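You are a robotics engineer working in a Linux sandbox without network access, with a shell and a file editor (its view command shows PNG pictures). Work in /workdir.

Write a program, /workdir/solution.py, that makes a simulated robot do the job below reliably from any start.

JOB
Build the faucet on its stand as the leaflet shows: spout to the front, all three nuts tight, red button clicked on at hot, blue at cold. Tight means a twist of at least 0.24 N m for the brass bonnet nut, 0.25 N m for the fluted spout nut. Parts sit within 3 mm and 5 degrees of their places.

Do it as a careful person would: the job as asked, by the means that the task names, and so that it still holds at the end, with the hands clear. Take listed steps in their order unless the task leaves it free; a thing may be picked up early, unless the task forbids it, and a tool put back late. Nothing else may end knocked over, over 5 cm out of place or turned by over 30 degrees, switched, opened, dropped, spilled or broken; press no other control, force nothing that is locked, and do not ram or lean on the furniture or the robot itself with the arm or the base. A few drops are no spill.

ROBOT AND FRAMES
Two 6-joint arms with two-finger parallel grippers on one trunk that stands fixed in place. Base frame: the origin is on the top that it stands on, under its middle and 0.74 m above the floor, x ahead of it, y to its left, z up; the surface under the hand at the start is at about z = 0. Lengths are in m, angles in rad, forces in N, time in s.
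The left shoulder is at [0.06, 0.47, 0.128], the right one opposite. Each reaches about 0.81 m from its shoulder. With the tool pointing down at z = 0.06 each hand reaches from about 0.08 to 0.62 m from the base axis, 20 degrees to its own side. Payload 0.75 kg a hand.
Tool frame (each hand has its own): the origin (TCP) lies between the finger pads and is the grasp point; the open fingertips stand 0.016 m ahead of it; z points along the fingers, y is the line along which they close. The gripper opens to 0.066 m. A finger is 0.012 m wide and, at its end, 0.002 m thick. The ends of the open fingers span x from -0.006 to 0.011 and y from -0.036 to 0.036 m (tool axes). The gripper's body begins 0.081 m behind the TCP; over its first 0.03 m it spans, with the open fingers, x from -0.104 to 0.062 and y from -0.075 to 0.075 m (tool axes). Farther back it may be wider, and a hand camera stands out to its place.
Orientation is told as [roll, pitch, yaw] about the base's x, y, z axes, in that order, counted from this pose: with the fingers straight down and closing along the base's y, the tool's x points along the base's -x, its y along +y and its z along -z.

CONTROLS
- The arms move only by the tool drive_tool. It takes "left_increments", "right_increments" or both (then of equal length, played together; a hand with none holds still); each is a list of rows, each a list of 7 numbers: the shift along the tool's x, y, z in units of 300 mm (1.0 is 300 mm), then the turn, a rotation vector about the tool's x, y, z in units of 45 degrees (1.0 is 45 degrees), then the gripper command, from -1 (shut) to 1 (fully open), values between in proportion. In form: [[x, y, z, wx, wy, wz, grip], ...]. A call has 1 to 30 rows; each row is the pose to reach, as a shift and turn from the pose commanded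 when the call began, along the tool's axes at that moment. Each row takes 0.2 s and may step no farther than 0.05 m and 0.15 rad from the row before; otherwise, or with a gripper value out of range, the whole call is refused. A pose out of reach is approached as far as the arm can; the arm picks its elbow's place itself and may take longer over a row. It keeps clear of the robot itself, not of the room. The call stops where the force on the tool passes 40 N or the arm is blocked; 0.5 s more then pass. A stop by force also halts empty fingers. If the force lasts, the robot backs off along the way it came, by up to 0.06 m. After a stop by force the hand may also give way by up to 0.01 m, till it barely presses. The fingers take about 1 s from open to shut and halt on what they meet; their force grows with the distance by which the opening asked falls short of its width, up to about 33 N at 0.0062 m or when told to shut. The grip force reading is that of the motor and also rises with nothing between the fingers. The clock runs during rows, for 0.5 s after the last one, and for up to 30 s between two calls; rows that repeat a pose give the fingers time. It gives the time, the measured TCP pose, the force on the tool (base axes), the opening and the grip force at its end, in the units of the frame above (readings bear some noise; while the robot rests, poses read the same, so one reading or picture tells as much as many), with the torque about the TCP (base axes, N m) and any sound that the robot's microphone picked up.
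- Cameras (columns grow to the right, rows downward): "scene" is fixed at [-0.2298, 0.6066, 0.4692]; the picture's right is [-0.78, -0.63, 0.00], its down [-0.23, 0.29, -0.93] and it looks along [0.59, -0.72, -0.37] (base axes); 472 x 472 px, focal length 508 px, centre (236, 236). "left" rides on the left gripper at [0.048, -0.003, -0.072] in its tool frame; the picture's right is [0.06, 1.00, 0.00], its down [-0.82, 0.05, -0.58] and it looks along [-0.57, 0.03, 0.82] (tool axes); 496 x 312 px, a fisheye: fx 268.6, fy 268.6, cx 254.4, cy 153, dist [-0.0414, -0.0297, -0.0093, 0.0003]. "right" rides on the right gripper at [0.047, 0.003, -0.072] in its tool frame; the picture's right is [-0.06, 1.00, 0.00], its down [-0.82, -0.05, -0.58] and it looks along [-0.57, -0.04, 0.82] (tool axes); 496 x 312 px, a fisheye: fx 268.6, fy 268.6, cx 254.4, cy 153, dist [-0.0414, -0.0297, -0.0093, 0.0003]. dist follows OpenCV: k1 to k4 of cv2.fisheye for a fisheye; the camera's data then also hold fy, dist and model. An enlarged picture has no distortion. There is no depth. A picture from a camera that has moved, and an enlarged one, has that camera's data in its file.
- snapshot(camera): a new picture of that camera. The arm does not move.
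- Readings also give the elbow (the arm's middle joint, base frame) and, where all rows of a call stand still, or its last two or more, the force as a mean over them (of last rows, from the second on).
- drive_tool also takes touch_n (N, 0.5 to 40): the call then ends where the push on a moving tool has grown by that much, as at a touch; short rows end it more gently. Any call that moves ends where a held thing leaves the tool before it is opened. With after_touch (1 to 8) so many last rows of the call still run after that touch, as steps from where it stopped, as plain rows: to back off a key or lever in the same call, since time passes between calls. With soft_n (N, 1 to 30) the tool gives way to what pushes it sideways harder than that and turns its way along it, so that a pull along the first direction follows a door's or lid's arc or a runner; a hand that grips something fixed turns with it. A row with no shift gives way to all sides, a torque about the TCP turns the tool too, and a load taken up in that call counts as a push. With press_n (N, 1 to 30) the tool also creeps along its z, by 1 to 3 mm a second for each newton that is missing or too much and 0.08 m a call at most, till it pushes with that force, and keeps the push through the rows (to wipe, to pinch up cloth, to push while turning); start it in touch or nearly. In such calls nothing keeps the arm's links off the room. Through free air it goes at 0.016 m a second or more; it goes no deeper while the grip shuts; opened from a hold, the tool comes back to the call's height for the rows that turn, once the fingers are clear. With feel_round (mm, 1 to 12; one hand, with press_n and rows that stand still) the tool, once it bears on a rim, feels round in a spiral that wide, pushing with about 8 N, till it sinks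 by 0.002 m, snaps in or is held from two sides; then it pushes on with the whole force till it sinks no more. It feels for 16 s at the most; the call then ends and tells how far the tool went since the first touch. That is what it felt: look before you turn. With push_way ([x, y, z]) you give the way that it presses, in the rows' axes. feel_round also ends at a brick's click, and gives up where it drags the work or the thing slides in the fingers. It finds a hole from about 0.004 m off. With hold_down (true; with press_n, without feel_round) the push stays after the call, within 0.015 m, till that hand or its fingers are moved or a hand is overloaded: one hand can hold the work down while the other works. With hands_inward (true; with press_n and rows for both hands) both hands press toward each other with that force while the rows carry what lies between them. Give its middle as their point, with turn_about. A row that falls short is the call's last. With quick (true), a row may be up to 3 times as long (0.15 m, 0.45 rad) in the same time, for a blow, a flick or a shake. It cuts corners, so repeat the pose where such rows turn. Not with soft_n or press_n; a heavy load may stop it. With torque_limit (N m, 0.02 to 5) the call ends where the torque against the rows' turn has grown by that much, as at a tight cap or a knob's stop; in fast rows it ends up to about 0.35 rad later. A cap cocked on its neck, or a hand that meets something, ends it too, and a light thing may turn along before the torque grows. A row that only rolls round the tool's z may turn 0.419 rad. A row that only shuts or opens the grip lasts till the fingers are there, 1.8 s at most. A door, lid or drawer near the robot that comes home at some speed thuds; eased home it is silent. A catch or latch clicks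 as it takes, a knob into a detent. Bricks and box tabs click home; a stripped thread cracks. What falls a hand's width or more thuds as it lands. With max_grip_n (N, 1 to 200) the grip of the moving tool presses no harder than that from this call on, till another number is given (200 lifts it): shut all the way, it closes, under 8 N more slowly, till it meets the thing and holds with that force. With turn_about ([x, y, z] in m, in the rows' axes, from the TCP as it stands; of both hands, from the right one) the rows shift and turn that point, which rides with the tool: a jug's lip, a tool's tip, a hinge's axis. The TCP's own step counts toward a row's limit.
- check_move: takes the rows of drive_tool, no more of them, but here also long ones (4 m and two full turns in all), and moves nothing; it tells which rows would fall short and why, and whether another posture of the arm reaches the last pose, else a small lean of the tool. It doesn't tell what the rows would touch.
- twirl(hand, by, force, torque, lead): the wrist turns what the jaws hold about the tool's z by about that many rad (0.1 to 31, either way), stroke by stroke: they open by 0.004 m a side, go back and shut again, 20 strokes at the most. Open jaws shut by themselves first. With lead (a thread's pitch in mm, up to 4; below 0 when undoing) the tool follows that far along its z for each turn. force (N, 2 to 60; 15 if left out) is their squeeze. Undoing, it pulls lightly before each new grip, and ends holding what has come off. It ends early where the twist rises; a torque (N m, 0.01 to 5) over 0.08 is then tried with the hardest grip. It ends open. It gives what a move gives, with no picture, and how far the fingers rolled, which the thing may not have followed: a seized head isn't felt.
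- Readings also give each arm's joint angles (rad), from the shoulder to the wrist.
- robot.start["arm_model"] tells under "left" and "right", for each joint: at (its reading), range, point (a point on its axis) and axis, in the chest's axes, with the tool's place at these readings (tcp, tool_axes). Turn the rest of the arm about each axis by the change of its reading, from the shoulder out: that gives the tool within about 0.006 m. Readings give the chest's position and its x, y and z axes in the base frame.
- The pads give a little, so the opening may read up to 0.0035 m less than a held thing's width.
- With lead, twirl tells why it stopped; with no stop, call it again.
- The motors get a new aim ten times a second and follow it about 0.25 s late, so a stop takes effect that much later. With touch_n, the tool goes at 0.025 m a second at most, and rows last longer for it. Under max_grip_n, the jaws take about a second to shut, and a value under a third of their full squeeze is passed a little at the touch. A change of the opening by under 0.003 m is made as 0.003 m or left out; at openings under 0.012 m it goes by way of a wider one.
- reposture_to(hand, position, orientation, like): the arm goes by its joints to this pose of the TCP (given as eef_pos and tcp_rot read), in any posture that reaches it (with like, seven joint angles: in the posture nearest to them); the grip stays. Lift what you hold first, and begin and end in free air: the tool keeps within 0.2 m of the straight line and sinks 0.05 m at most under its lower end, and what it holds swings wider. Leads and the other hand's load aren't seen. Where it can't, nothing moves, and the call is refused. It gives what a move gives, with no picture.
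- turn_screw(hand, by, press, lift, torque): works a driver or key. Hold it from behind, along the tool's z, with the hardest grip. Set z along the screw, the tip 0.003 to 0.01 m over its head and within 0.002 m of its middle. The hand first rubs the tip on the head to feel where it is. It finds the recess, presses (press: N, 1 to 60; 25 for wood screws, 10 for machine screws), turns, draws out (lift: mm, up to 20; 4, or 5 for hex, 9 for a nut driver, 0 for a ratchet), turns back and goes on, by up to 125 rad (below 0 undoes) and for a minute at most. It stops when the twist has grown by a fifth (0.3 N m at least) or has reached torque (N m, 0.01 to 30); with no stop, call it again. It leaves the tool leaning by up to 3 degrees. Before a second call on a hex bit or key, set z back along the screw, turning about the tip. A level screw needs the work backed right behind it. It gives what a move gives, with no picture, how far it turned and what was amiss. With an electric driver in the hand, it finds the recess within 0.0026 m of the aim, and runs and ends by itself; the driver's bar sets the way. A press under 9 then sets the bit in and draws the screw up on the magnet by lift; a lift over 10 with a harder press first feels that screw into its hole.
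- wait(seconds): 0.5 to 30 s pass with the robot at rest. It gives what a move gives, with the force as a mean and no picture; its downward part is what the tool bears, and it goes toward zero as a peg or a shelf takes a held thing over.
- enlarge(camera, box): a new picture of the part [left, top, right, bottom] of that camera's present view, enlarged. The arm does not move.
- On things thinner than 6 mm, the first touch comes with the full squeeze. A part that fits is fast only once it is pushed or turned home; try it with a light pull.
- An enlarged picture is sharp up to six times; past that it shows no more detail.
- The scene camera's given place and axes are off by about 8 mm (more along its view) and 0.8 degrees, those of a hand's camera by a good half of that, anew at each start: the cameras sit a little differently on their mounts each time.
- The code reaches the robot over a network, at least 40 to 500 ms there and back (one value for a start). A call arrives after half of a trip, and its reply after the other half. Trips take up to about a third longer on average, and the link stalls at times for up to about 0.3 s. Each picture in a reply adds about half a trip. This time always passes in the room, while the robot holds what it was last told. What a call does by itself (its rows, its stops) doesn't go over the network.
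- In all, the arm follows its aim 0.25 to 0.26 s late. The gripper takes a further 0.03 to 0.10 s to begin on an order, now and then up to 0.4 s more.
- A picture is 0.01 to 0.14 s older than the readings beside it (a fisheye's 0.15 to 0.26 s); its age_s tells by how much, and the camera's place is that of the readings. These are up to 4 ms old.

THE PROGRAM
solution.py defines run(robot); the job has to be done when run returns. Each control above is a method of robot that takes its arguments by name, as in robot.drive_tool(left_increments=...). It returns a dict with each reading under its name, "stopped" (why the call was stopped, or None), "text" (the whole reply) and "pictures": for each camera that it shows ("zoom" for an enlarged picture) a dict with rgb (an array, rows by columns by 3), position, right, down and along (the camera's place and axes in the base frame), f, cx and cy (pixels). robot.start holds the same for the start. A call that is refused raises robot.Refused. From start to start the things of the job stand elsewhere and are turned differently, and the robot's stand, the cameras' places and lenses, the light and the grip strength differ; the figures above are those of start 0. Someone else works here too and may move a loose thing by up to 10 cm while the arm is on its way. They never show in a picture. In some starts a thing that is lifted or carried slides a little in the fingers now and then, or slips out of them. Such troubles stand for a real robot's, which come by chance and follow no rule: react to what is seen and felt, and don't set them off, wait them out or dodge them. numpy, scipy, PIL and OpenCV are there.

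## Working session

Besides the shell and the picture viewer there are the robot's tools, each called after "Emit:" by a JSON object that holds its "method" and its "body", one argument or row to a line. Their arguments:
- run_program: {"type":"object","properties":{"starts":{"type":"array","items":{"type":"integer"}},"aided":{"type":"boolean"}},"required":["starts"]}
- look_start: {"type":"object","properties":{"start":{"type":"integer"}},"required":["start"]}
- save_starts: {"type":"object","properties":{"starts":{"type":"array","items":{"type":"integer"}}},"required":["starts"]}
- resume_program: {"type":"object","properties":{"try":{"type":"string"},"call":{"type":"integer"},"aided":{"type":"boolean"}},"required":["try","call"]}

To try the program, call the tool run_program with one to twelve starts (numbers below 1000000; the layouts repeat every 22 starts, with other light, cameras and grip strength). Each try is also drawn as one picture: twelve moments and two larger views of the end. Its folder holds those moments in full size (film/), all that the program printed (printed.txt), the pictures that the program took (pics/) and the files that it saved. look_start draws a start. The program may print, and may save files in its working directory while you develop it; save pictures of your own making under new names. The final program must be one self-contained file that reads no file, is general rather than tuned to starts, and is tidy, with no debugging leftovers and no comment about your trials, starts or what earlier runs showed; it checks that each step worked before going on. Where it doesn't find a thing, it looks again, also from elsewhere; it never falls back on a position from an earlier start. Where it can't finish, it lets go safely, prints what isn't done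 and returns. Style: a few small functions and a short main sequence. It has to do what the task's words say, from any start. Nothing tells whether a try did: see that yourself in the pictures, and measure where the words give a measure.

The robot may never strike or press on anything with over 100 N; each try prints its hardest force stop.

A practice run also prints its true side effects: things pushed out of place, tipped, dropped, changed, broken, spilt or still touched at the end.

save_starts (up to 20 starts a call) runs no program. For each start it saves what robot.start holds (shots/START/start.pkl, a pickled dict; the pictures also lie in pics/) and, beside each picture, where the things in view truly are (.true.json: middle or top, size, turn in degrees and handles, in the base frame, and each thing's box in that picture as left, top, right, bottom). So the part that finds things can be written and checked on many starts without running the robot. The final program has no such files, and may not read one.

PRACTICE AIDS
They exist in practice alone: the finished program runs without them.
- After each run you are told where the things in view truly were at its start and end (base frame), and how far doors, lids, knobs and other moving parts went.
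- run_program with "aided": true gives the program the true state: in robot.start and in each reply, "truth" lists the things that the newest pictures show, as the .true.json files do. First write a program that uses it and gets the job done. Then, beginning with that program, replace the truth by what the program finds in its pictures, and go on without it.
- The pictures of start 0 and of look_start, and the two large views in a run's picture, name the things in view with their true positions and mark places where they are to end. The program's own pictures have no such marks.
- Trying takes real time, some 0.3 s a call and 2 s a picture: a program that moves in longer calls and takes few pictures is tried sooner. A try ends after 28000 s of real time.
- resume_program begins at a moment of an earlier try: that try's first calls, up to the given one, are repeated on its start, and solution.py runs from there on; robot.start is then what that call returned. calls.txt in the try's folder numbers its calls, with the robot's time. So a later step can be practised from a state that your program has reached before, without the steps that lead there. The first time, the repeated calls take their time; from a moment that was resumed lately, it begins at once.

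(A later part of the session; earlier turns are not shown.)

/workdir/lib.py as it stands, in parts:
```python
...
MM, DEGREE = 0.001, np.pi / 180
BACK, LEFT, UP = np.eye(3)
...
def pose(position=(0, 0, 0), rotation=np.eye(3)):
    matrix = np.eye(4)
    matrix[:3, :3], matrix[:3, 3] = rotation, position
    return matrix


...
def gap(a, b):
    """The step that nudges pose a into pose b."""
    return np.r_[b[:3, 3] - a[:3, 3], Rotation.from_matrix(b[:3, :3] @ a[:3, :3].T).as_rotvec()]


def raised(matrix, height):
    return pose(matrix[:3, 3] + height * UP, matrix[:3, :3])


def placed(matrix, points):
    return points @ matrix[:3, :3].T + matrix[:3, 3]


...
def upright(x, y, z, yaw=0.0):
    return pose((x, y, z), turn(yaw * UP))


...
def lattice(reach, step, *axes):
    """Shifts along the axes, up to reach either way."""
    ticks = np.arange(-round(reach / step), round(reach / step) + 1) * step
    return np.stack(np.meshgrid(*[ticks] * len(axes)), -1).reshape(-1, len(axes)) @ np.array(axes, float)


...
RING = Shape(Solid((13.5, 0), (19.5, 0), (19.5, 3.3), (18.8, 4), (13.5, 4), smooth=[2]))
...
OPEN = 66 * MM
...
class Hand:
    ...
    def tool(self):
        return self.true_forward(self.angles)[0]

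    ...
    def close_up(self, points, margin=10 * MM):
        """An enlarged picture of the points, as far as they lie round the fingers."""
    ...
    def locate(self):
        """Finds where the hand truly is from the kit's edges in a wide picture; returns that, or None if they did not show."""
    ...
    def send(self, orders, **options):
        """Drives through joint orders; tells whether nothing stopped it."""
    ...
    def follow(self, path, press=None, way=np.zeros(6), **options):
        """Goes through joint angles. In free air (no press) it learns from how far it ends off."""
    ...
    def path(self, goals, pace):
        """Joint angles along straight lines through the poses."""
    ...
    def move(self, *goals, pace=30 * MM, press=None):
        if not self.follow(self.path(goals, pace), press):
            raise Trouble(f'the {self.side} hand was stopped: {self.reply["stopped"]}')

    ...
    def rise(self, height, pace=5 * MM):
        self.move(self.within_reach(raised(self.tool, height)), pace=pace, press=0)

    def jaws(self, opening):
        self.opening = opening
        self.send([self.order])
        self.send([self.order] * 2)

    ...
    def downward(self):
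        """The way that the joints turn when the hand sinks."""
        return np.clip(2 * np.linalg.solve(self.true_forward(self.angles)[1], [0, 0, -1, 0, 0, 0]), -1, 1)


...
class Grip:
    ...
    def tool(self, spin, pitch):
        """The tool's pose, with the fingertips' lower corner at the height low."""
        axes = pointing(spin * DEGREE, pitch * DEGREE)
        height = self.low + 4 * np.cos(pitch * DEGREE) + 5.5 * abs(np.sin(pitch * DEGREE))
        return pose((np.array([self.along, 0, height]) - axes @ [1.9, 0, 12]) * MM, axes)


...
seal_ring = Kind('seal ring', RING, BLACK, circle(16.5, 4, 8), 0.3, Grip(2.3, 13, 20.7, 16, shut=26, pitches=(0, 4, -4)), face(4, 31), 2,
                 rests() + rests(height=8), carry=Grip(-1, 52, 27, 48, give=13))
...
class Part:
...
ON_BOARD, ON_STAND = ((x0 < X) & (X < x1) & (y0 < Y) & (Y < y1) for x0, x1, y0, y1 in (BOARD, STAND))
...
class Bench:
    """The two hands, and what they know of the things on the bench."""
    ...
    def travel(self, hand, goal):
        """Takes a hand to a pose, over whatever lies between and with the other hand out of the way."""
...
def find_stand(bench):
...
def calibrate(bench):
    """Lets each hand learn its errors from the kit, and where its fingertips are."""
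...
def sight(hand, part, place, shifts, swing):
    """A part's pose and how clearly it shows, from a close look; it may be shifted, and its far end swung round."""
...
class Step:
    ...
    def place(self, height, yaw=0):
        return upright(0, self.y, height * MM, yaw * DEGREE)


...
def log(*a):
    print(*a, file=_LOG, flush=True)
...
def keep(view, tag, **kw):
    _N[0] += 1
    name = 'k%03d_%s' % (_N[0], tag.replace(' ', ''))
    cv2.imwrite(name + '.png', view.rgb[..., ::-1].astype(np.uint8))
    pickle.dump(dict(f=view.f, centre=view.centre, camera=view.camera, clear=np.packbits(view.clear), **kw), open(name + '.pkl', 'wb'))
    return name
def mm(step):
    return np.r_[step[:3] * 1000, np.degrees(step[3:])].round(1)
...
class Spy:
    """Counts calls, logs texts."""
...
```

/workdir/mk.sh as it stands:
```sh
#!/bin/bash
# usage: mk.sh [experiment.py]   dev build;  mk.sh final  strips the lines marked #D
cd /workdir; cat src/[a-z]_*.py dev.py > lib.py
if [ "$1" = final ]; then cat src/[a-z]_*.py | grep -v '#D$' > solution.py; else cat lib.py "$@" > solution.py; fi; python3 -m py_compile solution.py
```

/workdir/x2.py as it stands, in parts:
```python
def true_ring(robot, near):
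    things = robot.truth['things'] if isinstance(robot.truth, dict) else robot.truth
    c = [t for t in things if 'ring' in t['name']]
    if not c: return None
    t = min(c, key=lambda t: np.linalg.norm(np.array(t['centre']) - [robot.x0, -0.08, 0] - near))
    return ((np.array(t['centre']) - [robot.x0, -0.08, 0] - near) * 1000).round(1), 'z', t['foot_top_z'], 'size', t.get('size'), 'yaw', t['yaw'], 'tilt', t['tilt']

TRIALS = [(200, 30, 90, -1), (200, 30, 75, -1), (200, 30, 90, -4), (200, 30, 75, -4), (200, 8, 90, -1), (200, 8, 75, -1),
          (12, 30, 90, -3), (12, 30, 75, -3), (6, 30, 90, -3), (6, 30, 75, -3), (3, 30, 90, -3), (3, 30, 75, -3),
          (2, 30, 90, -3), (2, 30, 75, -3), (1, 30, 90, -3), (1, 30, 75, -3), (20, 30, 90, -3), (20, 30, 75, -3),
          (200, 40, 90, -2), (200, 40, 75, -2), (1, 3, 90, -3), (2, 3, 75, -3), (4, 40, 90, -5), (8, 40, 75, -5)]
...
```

Emit:
{"method": "run_program", "body": {
  "starts": [12,13,14,15,16,17,18,19,20,21,22,23],
  "aided": true
}}

```text
start 12: the program ran to its end; ended at 89 s after 54 calls; force stops 0; side effects: none; picture: runs/052_start12/film.png
truly, at the start (base frame, m): chrome deck plate middle [0.409, -0.08, 0.019], turned -90.0 degrees; valve cartridge middle [0.246, 0.115, 0.047], turned -90.0 degrees; fiber gasket middle [0.246, 0.172, 0.022], turned -90.0 degrees; chrome dome middle [0.316, 0.128, 0.031], turned -90.0 degrees; cross handle middle [0.329, 0.218, 0.022], turned -90.0 degrees; spout seal ring middle [0.44, -0.325, 0.022], turned -90.0 degrees; valve cartridge middle [0.246, -0.275, 0.047], turned -90.0 degrees; fiber gasket middle [0.246, -0.332, 0.022], turned -90.0 degrees; chrome dome middle [0.316, -0.288, 0.031], turned -90.0 degrees; cross handle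 middle [0.362, -0.401, 0.022], turned -113.0 degrees; spout seal ring middle [0.44, -0.395, 0.022], turned -90.0 degrees; swing spout middle [0.439, 0.169, 0.045], turned -180.0 degrees; spray diverter middle [0.472, -0.443, 0.018], turned 170.0 degrees; brass bonnet nut middle [0.252, 0.235, 0.023], turned -90.0 degrees; red index button middle [0.382, 0.185, 0.019], turned -90.0 degrees; brass bonnet nut middle [0.252, -0.395, 0.023], turned -90.0 degrees
truly, at the end (base frame, m): chrome deck plate middle [0.408, -0.081, 0.019], turned -90.0 degrees; valve cartridge middle [0.245, 0.115, 0.047], turned -90.0 degrees; fiber gasket middle [0.246, 0.172, 0.022], turned -90.0 degrees; chrome dome middle [0.315, 0.128, 0.031], turned -90.0 degrees; cross handle middle [0.329, 0.217, 0.022], turned -90.0 degrees; spout seal ring middle [0.439, -0.327, 0.022], turned -84.0 degrees; valve cartridge middle [0.244, -0.275, 0.047], turned -90.0 degrees; fiber gasket middle [0.244, -0.332, 0.022], turned -90.0 degrees; chrome dome middle [0.314, -0.288, 0.031], turned -90.0 degrees; cross handle middle [0.36, -0.402, 0.022], turned -114.0 degrees; spout seal ring middle [0.184, -0.398, 0.009], turned -57.0 degrees; swing spout middle [0.438, 0.168, 0.045], turned -180.0 degrees; spray diverter middle [0.472, -0.443, 0.018], turned 170.0 degrees; brass bonnet nut middle [0.252, 0.235, 0.023], turned -90.0 degrees; red index button middle [0.382, 0.184, 0.019], turned -90.0 degrees; brass bonnet nut middle [0.25, -0.395, 0.023], turned -90.0 degrees

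start 13: the program ran to its end; ended at 87 s after 52 calls; force stops 0; side effects: none; picture: runs/052_start13/film.png
truly, at the start (base frame, m): chrome deck plate middle [0.409, -0.08, 0.019], turned -90.0 degrees; valve cartridge middle [0.246, 0.115, 0.047], turned -90.0 degrees; fiber gasket middle [0.246, 0.172, 0.022], turned -90.0 degrees; chrome dome middle [0.316, 0.128, 0.031], turned -90.0 degrees; cross handle middle [0.189, 0.169, 0.012], turned 94.0 degrees; spout seal ring middle [0.44, -0.325, 0.022], turned -90.0 degrees; valve cartridge middle [0.246, -0.275, 0.047], turned -90.0 degrees; fiber gasket middle [0.246, -0.332, 0.022], turned -90.0 degrees; chrome dome middle [0.316, -0.288, 0.031], turned -90.0 degrees; cross handle middle [0.329, -0.378, 0.022], turned -90.0 degrees; spout seal ring middle [0.44, -0.395, 0.022], turned -90.0 degrees; swing spout middle [0.439, 0.169, 0.045], turned -180.0 degrees; spray diverter middle [0.423, -0.356, 0.018], turned -124.0 degrees; brass bonnet nut middle [0.234, 0.242, 0.023], turned 38.0 degrees; red index button middle [0.382, 0.185, 0.019], turned -90.0 degrees; brass bonnet nut middle [0.252, -0.395, 0.023], turned -90.0 degrees
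truly, at the end (base frame, m): chrome deck plate middle [0.409, -0.08, 0.019], turned -90.0 degrees; valve cartridge middle [0.246, 0.115, 0.047], turned -90.0 degrees; fiber gasket middle [0.246, 0.172, 0.022], turned -90.0 degrees; chrome dome middle [0.316, 0.128, 0.031], turned -90.0 degrees; cross handle middle [0.189, 0.169, 0.012], turned 94.0 degrees; spout seal ring middle [0.439, -0.326, 0.022], turned -92.0 degrees; valve cartridge middle [0.246, -0.275, 0.047], turned -90.0 degrees; fiber gasket middle [0.246, -0.332, 0.022], turned -90.0 degrees; chrome dome middle [0.316, -0.288, 0.031], turned -90.0 degrees; cross handle middle [0.329, -0.378, 0.022], turned -90.0 degrees; spout seal ring middle [0.437, -0.395, 0.026], turned -91.0 degrees; swing spout middle [0.439, 0.169, 0.045], turned -180.0 degrees; spray diverter middle [0.422, -0.356, 0.019], turned -124.0 degrees; brass bonnet nut middle [0.234, 0.242, 0.023], turned 38.0 degrees; red index button middle [0.382, 0.185, 0.019], turned -90.0 degrees; brass bonnet nut middle [0.252, -0.395, 0.023], turned -90.0 degrees

start 14: the program ran to its end; ended at 101 s after 52 calls; force stops 0; side effects: none; picture: runs/052_start14/film.png
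truly, at the start (base frame, m): chrome deck plate middle [0.509, -0.08, 0.019], turned -90.0 degrees; valve cartridge middle [0.346, 0.115, 0.047], turned -90.0 degrees; fiber gasket middle [0.346, 0.172, 0.022], turned -90.0 degrees; chrome dome middle [0.416, 0.128, 0.031], turned -90.0 degrees; cross handle middle [0.417, 0.306, 0.01], turned 106.0 degrees; spout seal ring middle [0.54, -0.325, 0.022], turned -90.0 degrees; valve cartridge middle [0.346, -0.275, 0.047], turned -90.0 degrees; fiber gasket middle [0.346, -0.332, 0.022], turned -90.0 degrees; chrome dome middle [0.416, -0.288, 0.031], turned -90.0 degrees; cross handle middle [0.429, -0.378, 0.022], turned -90.0 degrees; spout seal ring middle [0.54, -0.395, 0.022], turned -90.0 degrees; swing spout middle [0.539, 0.169, 0.045], turned -180.0 degrees; spray diverter middle [0.473, -0.445, 0.018], turned 13.0 degrees; brass bonnet nut middle [0.352, 0.235, 0.023], turned -90.0 degrees; red index button middle [0.482, 0.185, 0.019], turned -90.0 degrees; brass bonnet nut middle [0.352, -0.395, 0.023], turned -90.0 degrees
truly, at the end (base frame, m): chrome deck plate middle [0.508, -0.081, 0.019], turned -90.0 degrees; valve cartridge middle [0.346, 0.115, 0.047], turned -90.0 degrees; fiber gasket middle [0.346, 0.172, 0.022], turned -90.0 degrees; chrome dome middle [0.416, 0.128, 0.031], turned -90.0 degrees; cross handle middle [0.417, 0.306, 0.01], turned 106.0 degrees; spout seal ring middle [0.538, -0.327, 0.022], turned -103.0 degrees; valve cartridge middle [0.344, -0.275, 0.047], turned -90.0 degrees; fiber gasket middle [0.344, -0.332, 0.022], turned -90.0 degrees; chrome dome middle [0.414, -0.288, 0.031], turned -90.0 degrees; cross handle middle [0.427, -0.379, 0.022], turned -90.0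 degrees; spout seal ring middle [0.26, -0.403, 0.019], turned -107.0 degrees; swing spout middle [0.538, 0.168, 0.045], turned -180.0 degrees; spray diverter middle [0.473, -0.445, 0.018], turned 13.0 degrees; brass bonnet nut middle [0.352, 0.235, 0.023], turned -90.0 degrees; red index button middle [0.482, 0.184, 0.019], turned -90.0 degrees; brass bonnet nut middle [0.35, -0.395, 0.023], turned -90.0 degrees

start 15: the program ran to its end; ended at 95 s after 54 calls; force stops 0; side effects: none; picture: runs/052_start15/film.png
truly, at the start (base frame, m): chrome deck plate middle [0.409, -0.08, 0.019], turned -90.0 degrees; valve cartridge middle [0.246, 0.115, 0.047], turned -90.0 degrees; fiber gasket middle [0.246, 0.172, 0.022], turned -90.0 degrees; chrome dome middle [0.316, 0.128, 0.031], turned -90.0 degrees; cross handle middle [0.188, 0.171, 0.012], turned 1.0 degrees; spout seal ring middle [0.44, -0.325, 0.022], turned -90.0 degrees; valve cartridge middle [0.246, -0.275, 0.047], turned -90.0 degrees; fiber gasket middle [0.246, -0.332, 0.022], turned -90.0 degrees; chrome dome middle [0.328, -0.275, 0.031], turned -72.0 degrees; cross handle middle [0.329, -0.378, 0.022], turned -90.0 degrees; spout seal ring middle [0.44, -0.395, 0.022], turned -90.0 degrees; swing spout middle [0.439, 0.169, 0.045], turned -180.0 degrees; spray diverter middle [0.483, -0.42, 0.018], turned -102.0 degrees; brass bonnet nut middle [0.252, 0.235, 0.023], turned -90.0 degrees; red index button middle [0.367, 0.17, 0.019], turned -162.0 degrees; brass bonnet nut middle [0.235, -0.391, 0.023], turned 30.0 degrees
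truly, at the end (base frame, m): chrome deck plate middle [0.409, -0.08, 0.019], turned -90.0 degrees; valve cartridge middle [0.246, 0.115, 0.047], turned -90.0 degrees; fiber gasket middle [0.246, 0.172, 0.022], turned -90.0 degrees; chrome dome middle [0.316, 0.128, 0.031], turned -90.0 degrees; cross handle middle [0.188, 0.171, 0.012], turned 1.0 degrees; spout seal ring middle [0.44, -0.325, 0.022], turned -90.0 degrees; valve cartridge middle [0.246, -0.275, 0.047], turned -90.0 degrees; fiber gasket middle [0.246, -0.332, 0.022], turned -90.0 degrees; chrome dome middle [0.328, -0.275, 0.031], turned -72.0 degrees; cross handle middle [0.329, -0.378, 0.022], turned -90.0 degrees; spout seal ring middle [0.44, -0.395, 0.022], turned -89.0 degrees; swing spout middle [0.439, 0.169, 0.045], turned -180.0 degrees; spray diverter middle [0.483, -0.42, 0.018], turned -102.0 degrees; brass bonnet nut middle [0.252, 0.235, 0.023], turned -90.0 degrees; red index button middle [0.367, 0.17, 0.019], turned -162.0 degrees; brass bonnet nut middle [0.235, -0.391, 0.023], turned 30.0 degrees

start 16: the program ran to its end; ended at 97 s after 52 calls; force stops 0; side effects: none; picture: runs/052_start16/film.png
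truly, at the start (base frame, m): chrome deck plate middle [0.509, -0.08, 0.019], turned -90.0 degrees; valve cartridge middle [0.346, 0.115, 0.047], turned -90.0 degrees; fiber gasket middle [0.346, 0.172, 0.022], turned -90.0 degrees; chrome dome middle [0.416, 0.128, 0.031], turned -90.0 degrees; cross handle middle [0.429, 0.218, 0.022], turned -90.0 degrees; spout seal ring middle [0.54, -0.325, 0.022], turned -90.0 degrees; valve cartridge middle [0.346, -0.275, 0.047], turned -90.0 degrees; fiber gasket middle [0.346, -0.332, 0.022], turned -90.0 degrees; chrome dome middle [0.416, -0.288, 0.031], turned -90.0 degrees; cross handle middle [0.46, -0.399, 0.022], turned 74.0 degrees; spout seal ring middle [0.54, -0.395, 0.022], turned -90.0 degrees; swing spout middle [0.539, 0.169, 0.045], turned -180.0 degrees; spray diverter middle [0.484, -0.33, 0.03], turned -90.0 degrees; brass bonnet nut middle [0.352, 0.235, 0.023], turned -90.0 degrees; red index button middle [0.482, 0.185, 0.019], turned -90.0 degrees; brass bonnet nut middle [0.352, -0.395, 0.023], turned -90.0 degrees
truly, at the end (base frame, m): chrome deck plate middle [0.509, -0.08, 0.019], turned -90.0 degrees; valve cartridge middle [0.346, 0.115, 0.047], turned -90.0 degrees; fiber gasket middle [0.346, 0.172, 0.022], turned -90.0 degrees; chrome dome middle [0.416, 0.128, 0.031], turned -90.0 degrees; cross handle middle [0.429, 0.218, 0.022], turned -90.0 degrees; spout seal ring middle [0.54, -0.324, 0.022], turned -94.0 degrees; valve cartridge middle [0.346, -0.275, 0.047], turned -90.0 degrees; fiber gasket middle [0.346, -0.332, 0.022], turned -90.0 degrees; chrome dome middle [0.416, -0.288, 0.031], turned -90.0 degrees; cross handle middle [0.46, -0.399, 0.022], turned 74.0 degrees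; spout seal ring middle [0.539, -0.395, 0.022], turned -88.0 degrees; swing spout middle [0.539, 0.169, 0.045], turned -180.0 degrees; spray diverter middle [0.484, -0.33, 0.03], turned -90.0 degrees; brass bonnet nut middle [0.352, 0.235, 0.023], turned -90.0 degrees; red index button middle [0.482, 0.185, 0.019], turned -90.0 degrees; brass bonnet nut middle [0.352, -0.395, 0.023], turned -90.0 degrees

start 17: the program ran to its end; ended at 107 s after 54 calls; force stops 0; side effects: none; picture: runs/052_start17/film.png
truly, at the start (base frame, m): chrome deck plate middle [0.409, -0.08, 0.019], turned -90.0 degrees; valve cartridge middle [0.246, 0.115, 0.047], turned -90.0 degrees; fiber gasket middle [0.246, 0.172, 0.022], turned -90.0 degrees; chrome dome middle [0.316, 0.128, 0.031], turned -90.0 degrees; cross handle middle [0.171, 0.206, 0.01], turned -68.0 degrees; spout seal ring middle [0.44, -0.325, 0.022], turned -90.0 degrees; valve cartridge middle [0.246, -0.275, 0.047], turned -90.0 degrees; fiber gasket middle [0.246, -0.332, 0.022], turned -90.0 degrees; chrome dome middle [0.316, -0.288, 0.031], turned -90.0 degrees; cross handle middle [0.329, -0.378, 0.022], turned -90.0 degrees; spout seal ring middle [0.44, -0.395, 0.022], turned -90.0 degrees; swing spout middle [0.439, 0.169, 0.045], turned -180.0 degrees; spray diverter middle [0.384, -0.33, 0.03], turned -90.0 degrees; brass bonnet nut middle [0.252, 0.235, 0.023], turned -90.0 degrees; red index button middle [0.382, 0.185, 0.019], turned -90.0 degrees; brass bonnet nut middle [0.252, -0.395, 0.023], turned -90.0 degrees
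truly, at the end (base frame, m): chrome deck plate middle [0.409, -0.08, 0.019], turned -90.0 degrees; valve cartridge middle [0.246, 0.115, 0.047], turned -90.0 degrees; fiber gasket middle [0.246, 0.172, 0.022], turned -90.0 degrees; chrome dome middle [0.316, 0.128, 0.031], turned -90.0 degrees; cross handle middle [0.171, 0.206, 0.01], turned -68.0 degrees; spout seal ring middle [0.441, -0.325, 0.022], turned -91.0 degrees; valve cartridge middle [0.246, -0.275, 0.047], turned -90.0 degrees; fiber gasket middle [0.246, -0.332, 0.022], turned -90.0 degrees; chrome dome middle [0.316, -0.288, 0.031], turned -90.0 degrees; cross handle middle [0.329, -0.378, 0.022], turned -90.0 degrees; spout seal ring middle [0.44, -0.396, 0.022], turned -90.0 degrees; swing spout middle [0.439, 0.169, 0.045], turned -180.0 degrees; spray diverter middle [0.384, -0.33, 0.03], turned -90.0 degrees; brass bonnet nut middle [0.252, 0.235, 0.023], turned -90.0 degrees; red index button middle [0.382, 0.185, 0.019], turned -90.0 degrees; brass bonnet nut middle [0.252, -0.395, 0.023], turned -90.0 degrees

start 18: the program ran to its end; ended at 90 s after 52 calls; force stops 1, the hardest at 40 N; side effects: none; picture: runs/052_start18/film.png
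truly, at the start (base frame, m): chrome deck plate middle [0.409, -0.08, 0.019], turned -90.0 degrees; valve cartridge middle [0.246, 0.115, 0.047], turned -90.0 degrees; fiber gasket middle [0.246, 0.172, 0.022], turned -90.0 degrees; chrome dome middle [0.316, 0.128, 0.031], turned -90.0 degrees; cross handle middle [0.15, 0.133, 0.01], turned 147.0 degrees; spout seal ring middle [0.44, -0.325, 0.022], turned -90.0 degrees; valve cartridge middle [0.246, -0.275, 0.047], turned -90.0 degrees; fiber gasket middle [0.246, -0.332, 0.022], turned -90.0 degrees; chrome dome middle [0.316, -0.288, 0.031], turned -90.0 degrees; cross handle middle [0.329, -0.395, 0.022], turned -130.0 degrees; spout seal ring middle [0.44, -0.395, 0.022], turned -90.0 degrees; swing spout middle [0.439, 0.169, 0.045], turned -180.0 degrees; spray diverter middle [0.416, -0.442, 0.018], turned 42.0 degrees; brass bonnet nut middle [0.244, 0.239, 0.023], turned -39.0 degrees; red index button middle [0.382, 0.185, 0.019], turned -90.0 degrees; brass bonnet nut middle [0.252, -0.395, 0.023], turned -90.0 degrees
truly, at the end (base frame, m): chrome deck plate middle [0.409, -0.08, 0.019], turned -90.0 degrees; valve cartridge middle [0.246, 0.115, 0.047], turned -90.0 degrees; fiber gasket middle [0.246, 0.172, 0.022], turned -90.0 degrees; chrome dome middle [0.316, 0.128, 0.031], turned -90.0 degrees; cross handle middle [0.15, 0.133, 0.01], turned 147.0 degrees; spout seal ring middle [0.44, -0.325, 0.022], turned -93.0 degrees; valve cartridge middle [0.246, -0.275, 0.047], turned -90.0 degrees; fiber gasket middle [0.246, -0.332, 0.022], turned -90.0 degrees; chrome dome middle [0.316, -0.288, 0.031], turned -90.0 degrees; cross handle middle [0.329, -0.395, 0.022], turned -130.0 degrees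; spout seal ring middle [0.441, -0.395, 0.022], turned -90.0 degrees; swing spout middle [0.439, 0.169, 0.045], turned -180.0 degrees; spray diverter middle [0.416, -0.442, 0.018], turned 42.0 degrees; brass bonnet nut middle [0.244, 0.239, 0.023], turned -39.0 degrees; red index button middle [0.382, 0.185, 0.019], turned -90.0 degrees; brass bonnet nut middle [0.252, -0.395, 0.023], turned -90.0 degrees

start 19: the program ran to its end; ended at 94 s after 52 calls; force stops 0; side effects: none; picture: runs/052_start19/film.png
truly, at the start (base frame, m): chrome deck plate middle [0.409, -0.08, 0.019], turned -90.0 degrees; valve cartridge middle [0.246, 0.115, 0.047], turned -90.0 degrees; fiber gasket middle [0.246, 0.172, 0.022], turned -90.0 degrees; chrome dome middle [0.301, 0.144, 0.031], turned -14.0 degrees; cross handle middle [0.329, 0.218, 0.022], turned -90.0 degrees; spout seal ring middle [0.44, -0.325, 0.022], turned -90.0 degrees; valve cartridge middle [0.246, -0.275, 0.047], turned -90.0 degrees; fiber gasket middle [0.246, -0.332, 0.022], turned -90.0 degrees; chrome dome middle [0.316, -0.288, 0.031], turned -90.0 degrees; cross handle middle [0.308, -0.406, 0.022], turned 97.0 degrees; spout seal ring middle [0.44, -0.395, 0.022], turned -90.0 degrees; swing spout middle [0.439, 0.169, 0.045], turned -180.0 degrees; spray diverter middle [0.384, -0.33, 0.03], turned -90.0 degrees; brass bonnet nut middle [0.252, 0.235, 0.023], turned -90.0 degrees; red index button middle [0.382, 0.185, 0.019], turned -90.0 degrees; brass bonnet nut middle [0.236, -0.379, 0.023], turned 15.0 degrees
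truly, at the end (base frame, m): chrome deck plate middle [0.409, -0.08, 0.019], turned -90.0 degrees; valve cartridge middle [0.246, 0.115, 0.047], turned -90.0 degrees; fiber gasket middle [0.246, 0.172, 0.022], turned -90.0 degrees; chrome dome middle [0.301, 0.144, 0.031], turned -14.0 degrees; cross handle middle [0.329, 0.218, 0.022], turned -90.0 degrees; spout seal ring middle [0.439, -0.325, 0.022], turned -92.0 degrees; valve cartridge middle [0.246, -0.275, 0.047], turned -90.0 degrees; fiber gasket middle [0.246, -0.332, 0.022], turned -90.0 degrees; chrome dome middle [0.316, -0.288, 0.031], turned -90.0 degrees; cross handle middle [0.308, -0.406, 0.022], turned 97.0 degrees; spout seal ring middle [0.441, -0.395, 0.022], turned -89.0 degrees; swing spout middle [0.439, 0.169, 0.045], turned -180.0 degrees; spray diverter middle [0.384, -0.33, 0.03], turned -90.0 degrees; brass bonnet nut middle [0.252, 0.235, 0.023], turned -90.0 degrees; red index button middle [0.382, 0.185, 0.019], turned -90.0 degrees; brass bonnet nut middle [0.236, -0.379, 0.023], turned 15.0 degrees

start 20: the program ran to its end; ended at 95 s after 52 calls; force stops 0; side effects: none; picture: runs/052_start20/film.png
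truly, at the start (base frame, m): chrome deck plate middle [0.509, -0.08, 0.019], turned -90.0 degrees; valve cartridge middle [0.346, 0.115, 0.047], turned -90.0 degrees; fiber gasket middle [0.346, 0.172, 0.022], turned -90.0 degrees; chrome dome middle [0.416, 0.128, 0.031], turned -90.0 degrees; cross handle middle [0.429, 0.218, 0.022], turned -90.0 degrees; spout seal ring middle [0.54, -0.325, 0.022], turned -90.0 degrees; valve cartridge middle [0.346, -0.275, 0.047], turned -90.0 degrees; fiber gasket middle [0.346, -0.332, 0.022], turned -90.0 degrees; chrome dome middle [0.416, -0.288, 0.031], turned -90.0 degrees; cross handle middle [0.429, -0.378, 0.022], turned -90.0 degrees; spout seal ring middle [0.54, -0.395, 0.022], turned -90.0 degrees; swing spout middle [0.539, 0.169, 0.045], turned -180.0 degrees; spray diverter middle [0.499, -0.352, 0.03], turned -34.0 degrees; brass bonnet nut middle [0.352, 0.235, 0.023], turned -90.0 degrees; red index button middle [0.482, 0.185, 0.019], turned -90.0 degrees; brass bonnet nut middle [0.353, -0.378, 0.023], turned -13.0 degrees
truly, at the end (base frame, m): chrome deck plate middle [0.509, -0.08, 0.019], turned -90.0 degrees; valve cartridge middle [0.346, 0.115, 0.047], turned -90.0 degrees; fiber gasket middle [0.346, 0.172, 0.022], turned -90.0 degrees; chrome dome middle [0.416, 0.128, 0.031], turned -90.0 degrees; cross handle middle [0.429, 0.218, 0.022], turned -90.0 degrees; spout seal ring middle [0.538, -0.319, 0.024], turned -124.0 degrees; valve cartridge middle [0.346, -0.275, 0.047], turned -90.0 degrees; fiber gasket middle [0.346, -0.332, 0.022], turned -90.0 degrees; chrome dome middle [0.416, -0.288, 0.031], turned -90.0 degrees; cross handle middle [0.429, -0.378, 0.022], turned -90.0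 degrees; spout seal ring middle [0.539, -0.395, 0.022], turned -90.0 degrees; swing spout middle [0.539, 0.169, 0.045], turned -180.0 degrees; spray diverter middle [0.499, -0.352, 0.03], turned -34.0 degrees; brass bonnet nut middle [0.352, 0.235, 0.023], turned -90.0 degrees; red index button middle [0.482, 0.185, 0.019], turned -90.0 degrees; brass bonnet nut middle [0.353, -0.378, 0.023], turned -13.0 degrees

start 21: the program ran to its end; ended at 121 s after 57 calls; force stops 0; side effects: none; picture: runs/052_start21/film.png
truly, at the start (base frame, m): chrome deck plate middle [0.509, -0.08, 0.019], turned -90.0 degrees; valve cartridge middle [0.346, 0.115, 0.047], turned -90.0 degrees; fiber gasket middle [0.346, 0.172, 0.022], turned -90.0 degrees; chrome dome middle [0.416, 0.128, 0.031], turned -90.0 degrees; cross handle middle [0.428, 0.257, 0.022], turned 53.0 degrees; spout seal ring middle [0.54, -0.325, 0.022], turned -90.0 degrees; valve cartridge middle [0.346, -0.275, 0.047], turned -90.0 degrees; fiber gasket middle [0.346, -0.332, 0.022], turned -90.0 degrees; chrome dome middle [0.428, -0.297, 0.031], turned -125.0 degrees; cross handle middle [0.435, -0.417, 0.022], turned 93.0 degrees; spout seal ring middle [0.54, -0.395, 0.022], turned -90.0 degrees; swing spout middle [0.539, 0.169, 0.045], turned -180.0 degrees; spray diverter middle [0.494, -0.381, 0.03], turned -161.0 degrees; brass bonnet nut middle [0.352, 0.235, 0.023], turned -90.0 degrees; red index button middle [0.482, 0.185, 0.019], turned -90.0 degrees; brass bonnet nut middle [0.341, -0.402, 0.023], turned -24.0 degrees
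truly, at the end (base frame, m): chrome deck plate middle [0.507, -0.081, 0.019], turned -90.0 degrees; valve cartridge middle [0.345, 0.115, 0.047], turned -90.0 degrees; fiber gasket middle [0.345, 0.172, 0.022], turned -90.0 degrees; chrome dome middle [0.415, 0.127, 0.031], turned -90.0 degrees; cross handle middle [0.428, 0.256, 0.022], turned 53.0 degrees; spout seal ring middle [0.259, -0.328, 0.002], turned -82.0 degrees; valve cartridge middle [0.343, -0.275, 0.047], turned -90.0 degrees; fiber gasket middle [0.343, -0.332, 0.022], turned -90.0 degrees; chrome dome middle [0.416, -0.345, 0.031], turned -122.0 degrees; cross handle middle [0.431, -0.418, 0.022], turned 92.0 degrees; spout seal ring middle [0.257, -0.396, 0.002], turned -90.0 degrees; swing spout middle [0.538, 0.168, 0.045], turned 180.0 degrees; spray diverter middle [0.49, -0.382, 0.03], turned -161.0 degrees; brass bonnet nut middle [0.352, 0.235, 0.023], turned -90.0 degrees; red index button middle [0.482, 0.184, 0.019], turned -90.0 degrees; brass bonnet nut middle [0.337, -0.402, 0.023], turned -24.0 degrees

start 22: the program ran to its end; ended at 92 s after 52 calls; force stops 0; side effects: none; picture: runs/052_start22/film.png
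truly, at the start (base frame, m): chrome deck plate middle [0.409, -0.08, 0.019], turned -90.0 degrees; valve cartridge middle [0.246, 0.115, 0.047], turned -90.0 degrees; fiber gasket middle [0.246, 0.172, 0.022], turned -90.0 degrees; chrome dome middle [0.316, 0.128, 0.031], turned -90.0 degrees; cross handle middle [0.329, 0.218, 0.022], turned -90.0 degrees; spout seal ring middle [0.44, -0.325, 0.022], turned -90.0 degrees; valve cartridge middle [0.246, -0.275, 0.047], turned -90.0 degrees; fiber gasket middle [0.246, -0.332, 0.022], turned -90.0 degrees; chrome dome middle [0.316, -0.288, 0.031], turned -90.0 degrees; cross handle middle [0.329, -0.378, 0.022], turned -90.0 degrees; spout seal ring middle [0.44, -0.395, 0.022], turned -90.0 degrees; swing spout middle [0.439, 0.169, 0.045], turned -180.0 degrees; spray diverter middle [0.384, -0.33, 0.03], turned -90.0 degrees; brass bonnet nut middle [0.252, 0.246, 0.023], turned -22.0 degrees; red index button middle [0.382, 0.185, 0.019], turned -90.0 degrees; brass bonnet nut middle [0.252, -0.395, 0.023], turned -90.0 degrees
truly, at the end (base frame, m): chrome deck plate middle [0.409, -0.08, 0.019], turned -90.0 degrees; valve cartridge middle [0.246, 0.115, 0.047], turned -90.0 degrees; fiber gasket middle [0.246, 0.172, 0.022], turned -90.0 degrees; chrome dome middle [0.316, 0.128, 0.031], turned -90.0 degrees; cross handle middle [0.329, 0.218, 0.022], turned -90.0 degrees; spout seal ring middle [0.441, -0.326, 0.022], turned -89.0 degrees; valve cartridge middle [0.246, -0.275, 0.047], turned -90.0 degrees; fiber gasket middle [0.246, -0.332, 0.022], turned -90.0 degrees; chrome dome middle [0.316, -0.288, 0.031], turned -90.0 degrees; cross handle middle [0.329, -0.378, 0.022], turned -90.0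 degrees; spout seal ring middle [0.44, -0.395, 0.022], turned -90.0 degrees; swing spout middle [0.439, 0.169, 0.045], turned -180.0 degrees; spray diverter middle [0.384, -0.33, 0.03], turned -90.0 degrees; brass bonnet nut middle [0.252, 0.246, 0.023], turned -22.0 degrees; red index button middle [0.382, 0.185, 0.019], turned -90.0 degrees; brass bonnet nut middle [0.252, -0.395, 0.023], turned -90.0 degrees

start 23: the program ran to its end; ended at 110 s after 52 calls; force stops 0; side effects: none; picture: runs/052_start23/film.png
truly, at the start (base frame, m): chrome deck plate middle [0.409, -0.08, 0.019], turned -90.0 degrees; valve cartridge middle [0.246, 0.115, 0.047], turned -90.0 degrees; fiber gasket middle [0.246, 0.172, 0.022], turned -90.0 degrees; chrome dome middle [0.316, 0.128, 0.031], turned -90.0 degrees; cross handle middle [0.185, 0.241, 0.012], turned 115.0 degrees; spout seal ring middle [0.44, -0.325, 0.022], turned -90.0 degrees; valve cartridge middle [0.246, -0.275, 0.047], turned -90.0 degrees; fiber gasket middle [0.246, -0.332, 0.022], turned -90.0 degrees; chrome dome middle [0.316, -0.288, 0.031], turned -90.0 degrees; cross handle middle [0.329, -0.378, 0.022], turned -90.0 degrees; spout seal ring middle [0.44, -0.395, 0.022], turned -90.0 degrees; swing spout middle [0.439, 0.169, 0.045], turned -180.0 degrees; spray diverter middle [0.382, -0.391, 0.03], turned 60.0 degrees; brass bonnet nut middle [0.252, 0.235, 0.023], turned -90.0 degrees; red index button middle [0.389, 0.179, 0.019], turned 138.0 degrees; brass bonnet nut middle [0.252, -0.395, 0.023], turned -90.0 degrees
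truly, at the end (base frame, m): chrome deck plate middle [0.409, -0.08, 0.019], turned -90.0 degrees; valve cartridge middle [0.246, 0.115, 0.047], turned -90.0 degrees; fiber gasket middle [0.246, 0.172, 0.022], turned -90.0 degrees; chrome dome middle [0.316, 0.128, 0.031], turned -90.0 degrees; cross handle middle [0.185, 0.241, 0.012], turned 115.0 degrees; spout seal ring middle [0.439, -0.325, 0.022], turned -89.0 degrees; valve cartridge middle [0.246, -0.275, 0.047], turned -90.0 degrees; fiber gasket middle [0.246, -0.332, 0.022], turned -90.0 degrees; chrome dome middle [0.316, -0.288, 0.031], turned -90.0 degrees; cross handle middle [0.329, -0.378, 0.022], turned -90.0 degrees; spout seal ring middle [0.44, -0.395, 0.022], turned -90.0 degrees; swing spout middle [0.439, 0.169, 0.045], turned -180.0 degrees; spray diverter middle [0.382, -0.391, 0.03], turned 60.0 degrees; brass bonnet nut middle [0.252, 0.235, 0.023], turned -90.0 degrees; red index button middle [0.389, 0.179, 0.019], turned 138.0 degrees; brass bonnet nut middle [0.252, -0.395, 0.023], turned -90.0 degrees
```

```bash
cd /workdir; for k in 12 13 14 15 16 17 18 19 20 21 22 23; do sed 's/  */ /g; s/\[ /[/g; s/array//g' runs/052_start$k/dev.log | grep -vE 'tips|locate|pre seal' | sed "s/drive_tool: stopped in//; s/(right hand).*left the tool.*/LEFT/; s/'size.*'tilt'/t/; s/'z',//" | tr '\n' '|' | sed 's/TRIAL/\nT/g' | cut -c1-330; done
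```

```text
T 200 30 90 -1| shut [0.8 0.5 0.3] w 38.0 f 32.9| #31  row 3 LEFT| up [1.2 0.5 27.6] w 0.0 f 25.4| (([0.1, -1.7, -27.6]),  [0.02, 0.024], t, 0)| later [1.2 0.3 27.7] w 0.0 f 25.9| carried [-281.5 -3.7 -13.5] w 0.0 f 26.1| (([282.6, 2.5, 13.5]),  [0.02, 0.024], t, 0)|
T 200 30 75 -1| shut [0.1 0.3 -0.8] w 36.6 f 33.5| up [-0.4 0.3 26.9] w 17.2 f 32.5| (([-0.1, 0.7, -4.9]),  [0.041, 0.048], t, 4)| later [0.4 0.5 28.1] w 17.2 f 32.7| #51 drive_tool: right hand out of reach, approached as far as the arm can: row 13 (row 13: the arm would meet the robot's body; short by 0.029 m and 0.017 rad)| ca

T 200 30 90 -4| shut [-0.3 0.7 -0.3] w 37.8 f 32.7| #29  row 3 LEFT| up [-0.5 1.4 25. ] w 0.0 f 22.8| (([-0.5, -3.1, -25. ]),  [0.02, 0.024], t, 0)| later [-0.4 1.5 25. ] w 0.0 f 23.5| carried [-280.8 -2.9 -13.9] w 0.0 f 23.3| (([279.7, 1.3, 13.9]),  [0.02, 0.024], t, 0)|
T 200 30 75 -4| shut [-0.8 0. -0.1] w 36.7 f 33.0| #46  row 3 LEFT| up [-1.3 0.2 28. ] w 0.0 f 25.9| (([-1.7, 0.3, -24. ]),  [0.019, 0.033], t, 15)| later [-1.2 0.2 28. ] w 0.0 f 25.9| #49 drive_tool: right hand out of reach, approached as far as the arm can: row 13 (row 13: the arm would meet the robot's body; short by 0.029 m 

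T 200 8 90 -1| shut [-0.4 0.4 0.9] w 37.7 f 32.5| #29  row 5 LEFT| up [-0.7 0.8 23.9] w 0.0 f 26.1| (([0.1, 1.6, -23.9]),  [0.02, 0.024], t, 0)| later [-0.8 0.7 23.7] w 0.0 f 25.8| carried [-279.6 -0.4 -13.1] w 0.0 f 25.6| (([278.6, 2.9, 13.1]),  [0.02, 0.024], t, 0)|
T 200 8 75 -1| shut [0.3 -1. 0.7] w 36.7 f 32.8| #46  row 6 LEFT| up [0.3 -0.1 30. ] w 3.2 f 33.4| (([-3.8, -14.2, -6. ]),  [0.021, 0.07], t, 88)| later [0.7 0. 30.5] w 3.2 f 33.2| carried [-275.1 6.3 -6.9] w 3.5 f 32.9| (([-6.2, -14. , 3.9]),  [-0.005, 0.043], t, 89)|

T 12 30 90 -3| shut [-0. 0.2 0.1] w 38.4 f 10.1| #31  row 3 LEFT| up [1.5 0.2 29.2] w 21.3 f 0.1| (([-1.4, -1.1, -29.2]),  [0.02, 0.024], t, 0)| later [1.5 0.8 29.5] w 0.0 f 26.5| carried [-280.8 -2.6 -10.8] w 0.0 f 26.0| (([280.7, 1.6, 10.8]),  [0.02, 0.024], t, 0)|
T 12 30 75 -3| shut [-0.8 -0.2 0.4] w 37.2 f 10.1| #48  row 3 LEFT| up [-0.4 0.1 30.4] w 17.7 f 0.1| (([0.3, 0.1, -30.4]),  [0.02, 0.024], t, 0)| later [-0.3 0.1 30.5] w 0.0 f 0.1| #51 drive_tool: right hand out of reach, approached as far as the arm can: row 13 (row 13: the arm would meet the robot's body; short by 0.029 m and 

T 6 30 90 -3| shut [-0.5 -0.3 -0.3] w 38.5 f 6.8| #29  row 3 LEFT| up [0.8 0.3 30.2] w 14.5 f 0.0| (([-1. , 0.9, -30.2]),  [0.02, 0.024], t, 0)| later [0.7 0.2 30. ] w 0.0 f 0.1| carried [-279.4 -1.5 -8.5] w 0.0 f 0.0| (([278.8, 2.8, 8.5]),  [0.02, 0.024], t, 0)|
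T 6 30 75 -3| shut [-0.5 0.3 0.5] w 37.4 f 6.8| #46  row 3 LEFT| up [-0.5 0.4 31.2] w 17.2 f 0.1| (([-0.7, -0.6, -31.2]),  [0.02, 0.024], t, 0)| later [-0.2 0.1 31.3] w 0.0 f 2.1| carried [-280.5 -0.8 -13.6] w 0.0 f 2.3| (([279. , 0.8, 13.5]),  [0.02, 0.024], t, 0)|

T 3 30 90 -3| shut [-0.5 1.4 -0. ] w 38.6 f 3.8| #31  row 3 LEFT| up [0.2 1.5 27.4] w 23.5 f 0.0| (([0.8, -1.5, -27.4]),  [0.02, 0.024], t, 0)| later [0.5 1.3 27.5] w 0.0 f 0.0| carried [-276.9 -3.7 -14.5] w 0.0 f 0.2| (([277.6, 3.7, 14.5]),  [0.02, 0.024], t, 0)|
T 3 30 75 -3| shut [0.3 -0.1 0.3] w 37.5 f 5.2| up [-0.3 -0.1 30. ] w 36.4 f 1.9| (([0.2, 0.1, -2. ]),  [0.048, 0.052], t, 0)| #50  row 1 LEFT| later [-0.2 -0.8 30.5] w 14.8 f 0.1| #51 drive_tool: right hand out of reach, approached as far as the arm can: row 13 (row 13: the arm would meet the robot's body; short by 0.026 m and 

T 2 30 90 -3| shut [0.2 0.7 -0.6] w 38.8 f 2.6| #29  row 3 LEFT| up [-0.7 0.4 24.6] w 26.2 f 0.0| (([0.8, 0.2, -24.6]),  [0.02, 0.024], t, 0)| later [-0.9 0.3 24.7] w 0.0 f 1.4| carried [-279.7 -5.2 -13. ] w 0.0 f 1.7| (([279.7, 5.9, 13. ]),  [0.02, 0.024], t, 0)|
T 2 30 75 -3| shut [0.1 -1. 0.4] w 37.6 f 2.0| #46  row 3 LEFT| up [1.5 -1.6 29.3] w 19.2 f 0.0| (([-0.6, 1.7, -29.3]),  [0.02, 0.024], t, 0)| later [1.2 -1.7 29.1] w 0.0 f 13.1| #49 drive_tool: right hand out of reach, approached as far as the arm can: row 13 (row 13: the arm would meet the robot's body; short by 0.018 m and 0.

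T 1 30 90 -3| shut [-1.1 1.6 0.3] w 38.9 f 2.9| #29  row 3 LEFT| up [-2.1 1.7 28.2] w 23.0 f 0.0| (([1.3, -1.3, -28.2]),  [0.02, 0.024], t, 0)| later [-2.1 2.1 28.4] w 0.0 f 5.3| carried [-279.5 -1.5 -11.9] w 0.0 f 5.6| (([278.5, 2. , 11.9]),  [0.02, 0.024], t, 0)|
T 1 30 75 -3| shut [1.5 1.6 0.6] w 37.5 f 2.6| #46  row 3 LEFT| up [3.3 2.2 29.3] w 18.8 f 0.0| (([-2.1, -1.3, -29.3]),  [0.02, 0.024], t, 0)| later [3.1 2.1 29.1] w 0.0 f 19.2| #49 drive_tool: right hand out of reach, approached as far as the arm can: row 13 (row 13: the arm would meet the robot's body; short by 0.027 m and 0.0

T 20 30 90 -3| shut [-0.6 -0.3 -3.4] w 37.8 f 18.0| #29  row 3 LEFT| up [-2.1 0.2 22.3] w 4.2 f 0.2| (([0.2, 6.3, -20.4]),  [0.008, 0.041], t, 33)| later [-0.9 0. 22.1] w 0.0 f 17.8| carried [-279.3 -2.4 -12. ] w 0.0 f 17.4| (([277., 9., 14.]),  [0.008, 0.041], t, 33)|
T 20 30 75 -3| shut [0. 0.4 -0.8] w 37.0 f 18.3| #46  row 3 LEFT| up [0. -0.5 25.5] w 7.6 f 0.1| (([-0.8, 0.5, -25.5]),  [0.02, 0.024], t, 0)| later [0.2 -0.5 25.7] w 0.0 f 0.1| carried [-282.6 -3.3 -12.3] w 0.0 f 0.1| (([281.8, 3.5, 12.3]),  [0.02, 0.024], t, 0)|

T 200 40 90 -2| shut [0.5 1.2 0.3] w 38.0 f 31.2| up [1.6 0.4 26.5] w 17.1 f 31.3| (([0.1, 1.4, -2.5]),  [0.044, 0.048], t, 0)| later [1.5 0.9 29. ] w 17.1 f 30.8| carried [-281.3 -2. -12.7] w 17.1 f 30.6| (([-0.1, -1.3, -4.3]),  [0.002, 0.007], t, 1)|
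T 200 40 75 -2| shut [0.9 -0. -1.2] w 36.9 f 31.2| up [1.9 0.4 25.8] w 16.7 f 31.2| (([-1.1, 0.6, -3.8]),  [0.042, 0.046], t, 1)| later [2.5 0.8 27.8] w 16.7 f 31.1| carried [-283.4 -2.5 -13.5] w 16.7 f 30.7| (([0.1, 0.4, -3.5]),  [0.003, 0.008], t, 1)|

T 1 3 90 -3| shut [0.6 -0.4 -0.2] w 38.8 f 3.8| #29  row 9 LEFT| up [1.7 0.4 21.3] w 19.8 f 0.0| (([-1.2, 0.1, -21.3]),  [0.02, 0.024], t, 0)| later [0.5 0.1 21.4] w 0.0 f 7.6| carried [-279.7 -2. -11.9] w 0.0 f 7.9| (([280. , 2.6, 11.9]),  [0.02, 0.024], t, 0)|
T 2 3 75 -3| shut [0.2 0.8 0.3] w 37.6 f 1.7| #46  row 8 LEFT| up [0.3 0.5 18.3] w 18.6 f 0.1| (([-0.7, -0. , -18.3]),  [0.02, 0.024], t, 0)| later [0.3 0.8 18.2] w 0.0 f 25.9| #49 drive_tool: right hand out of reach, approached as far as the arm can: row 13 (row 13: the arm would meet the robot's body; short by 0.018 m and 0.0 

T 4 40 90 -5| shut [-0.4 -0. -0.4] w 38.7 f 3.1| #29  row 3 LEFT| up [-0.7 0.4 28.6] w 18.9 f 0.1| (([-0.3, -0.4, -28.6]),  [0.02, 0.024], t, 0)| later [-1. 0.3 28.3] w 0.0 f 22.0| carried [-278.8 -2.2 -11.6] w 0.0 f 22.1| (([277.6, 2.2, 11.6]),  [0.02, 0.024], t, 0)|
T 8 40 75 -5| shut [-0. -0.2 0.9] w 37.3 f 8.8| #46  row 3 LEFT| up [-0.1 0. 30.6] w 14.6 f 0.1| (([-0. , -0.3, -30.6]),  [0.02, 0.024], t, 0)| later [-0.2 -0.1 30.3] w 0.0 f 2.8| #49 drive_tool: right hand out of reach, approached as far as the arm can: row 13 (row 13: the arm would meet the robot's body; short by 0.028 m and 0
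```

```bash
cd /workdir; grep -m2 size runs/052_start21/dev.log | cut -c1-250; python3 - <<'P'
s=open('x2.py').read()
s=s[:s.index('TRIALS =')]+'''TRIALS = [(200, 90, -4), (200, 75, -4), (4, 90, -4), (4, 75, -4), (12, 90, -4), (200, 90, -1)]

def run(robot):
    k = int(os.getcwd().split('start')[-1]) % 3
    robot = Spy(robot); bench = Bench(robot); find_stand(bench)
    robot.x0 = 0.289 if bench.hands[0].kit[0, 3] < 0.34 else 0.389
    bench.hands = bench.hands[:1]; calibrate(bench); hand = bench.hands[0]
    bench.clutter = ON_BOARD * 0.09
    for y, (force, heading, low) in zip((-245, -315), TRIALS[2 * k:2 * k + 2]):
        log('TRIAL', force, heading, low)
        try:
            part = Part(seal_ring, upright(0.151, y * MM, 0.02)); grip = replace(seal_ring.carry, low=low); hold = grip.tool(heading, 0)
            hand.opening = OPEN; tool = part.place @ hold
            bench.travel(hand, raised(tool, 20 * MM)); hand.locate()
            part.place, clarity = sight(hand, part, part.place, lattice(6 * MM, 0.5 * MM, BACK, LEFT), 6 * MM)
            hand.jaws(52 * MM); tool = part.place @ hold
            hand.move(raised(tool, 12 * MM), pace=3 * MM); hand.move(tool, pace=4 * MM); hand.move(tool, pace=4 * MM)
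            hand.opening = 0; hand.send([hand.order], max_grip_n=force); hand.send([hand.order] * 4)
            start = hand.tool
            for j in range(16):
                if j: hand.follow(hand.path([raised(start, 1.3 * j * MM)], 1), 0, -hand.downward())
                keep(hand.close_up(placed(part.place, RING.cloud), 15 * MM), 'lift'); t = true_ring(robot, part.place[:3, 3] + 2 * MM * UP)
                log('  ', mm(gap(tool, hand.tool))[:3], 'w %.1f' % (hand.width / MM), 'f', hand.reply['right_grasp_force'], hand.force.round(0), t[0], t[4], t[6], t[8])
                if hand.width < 5 * MM: break
            hand.rise(30 * MM); hand.move(pose([-0.11, y * MM, 0.1], hand.tool[:3, :3]), pose([-0.11, y * MM, 0.02], hand.tool[:3, :3]))
            hand.opening = 52 * MM; hand.send([hand.order], max_grip_n=200); hand.rise(30 * MM)
        except Trouble as t: log('TROUBLE', t)
'''
open('x3.py','w').write(s)
P
./mk.sh x3.py
```

```text
      (array([ 0.1,  1.4, -2.5]), 'z', [0.044, 0.048], 'size', [0.039, 0.039, 0.004], 'yaw', -84.0, 'tilt', 0)
      (array([-0.1, -1.3, -4.3]), 'z', [0.002, 0.007], 'size', [0.039, 0.039, 0.004], 'yaw', -83.0, 'tilt', 1)
```

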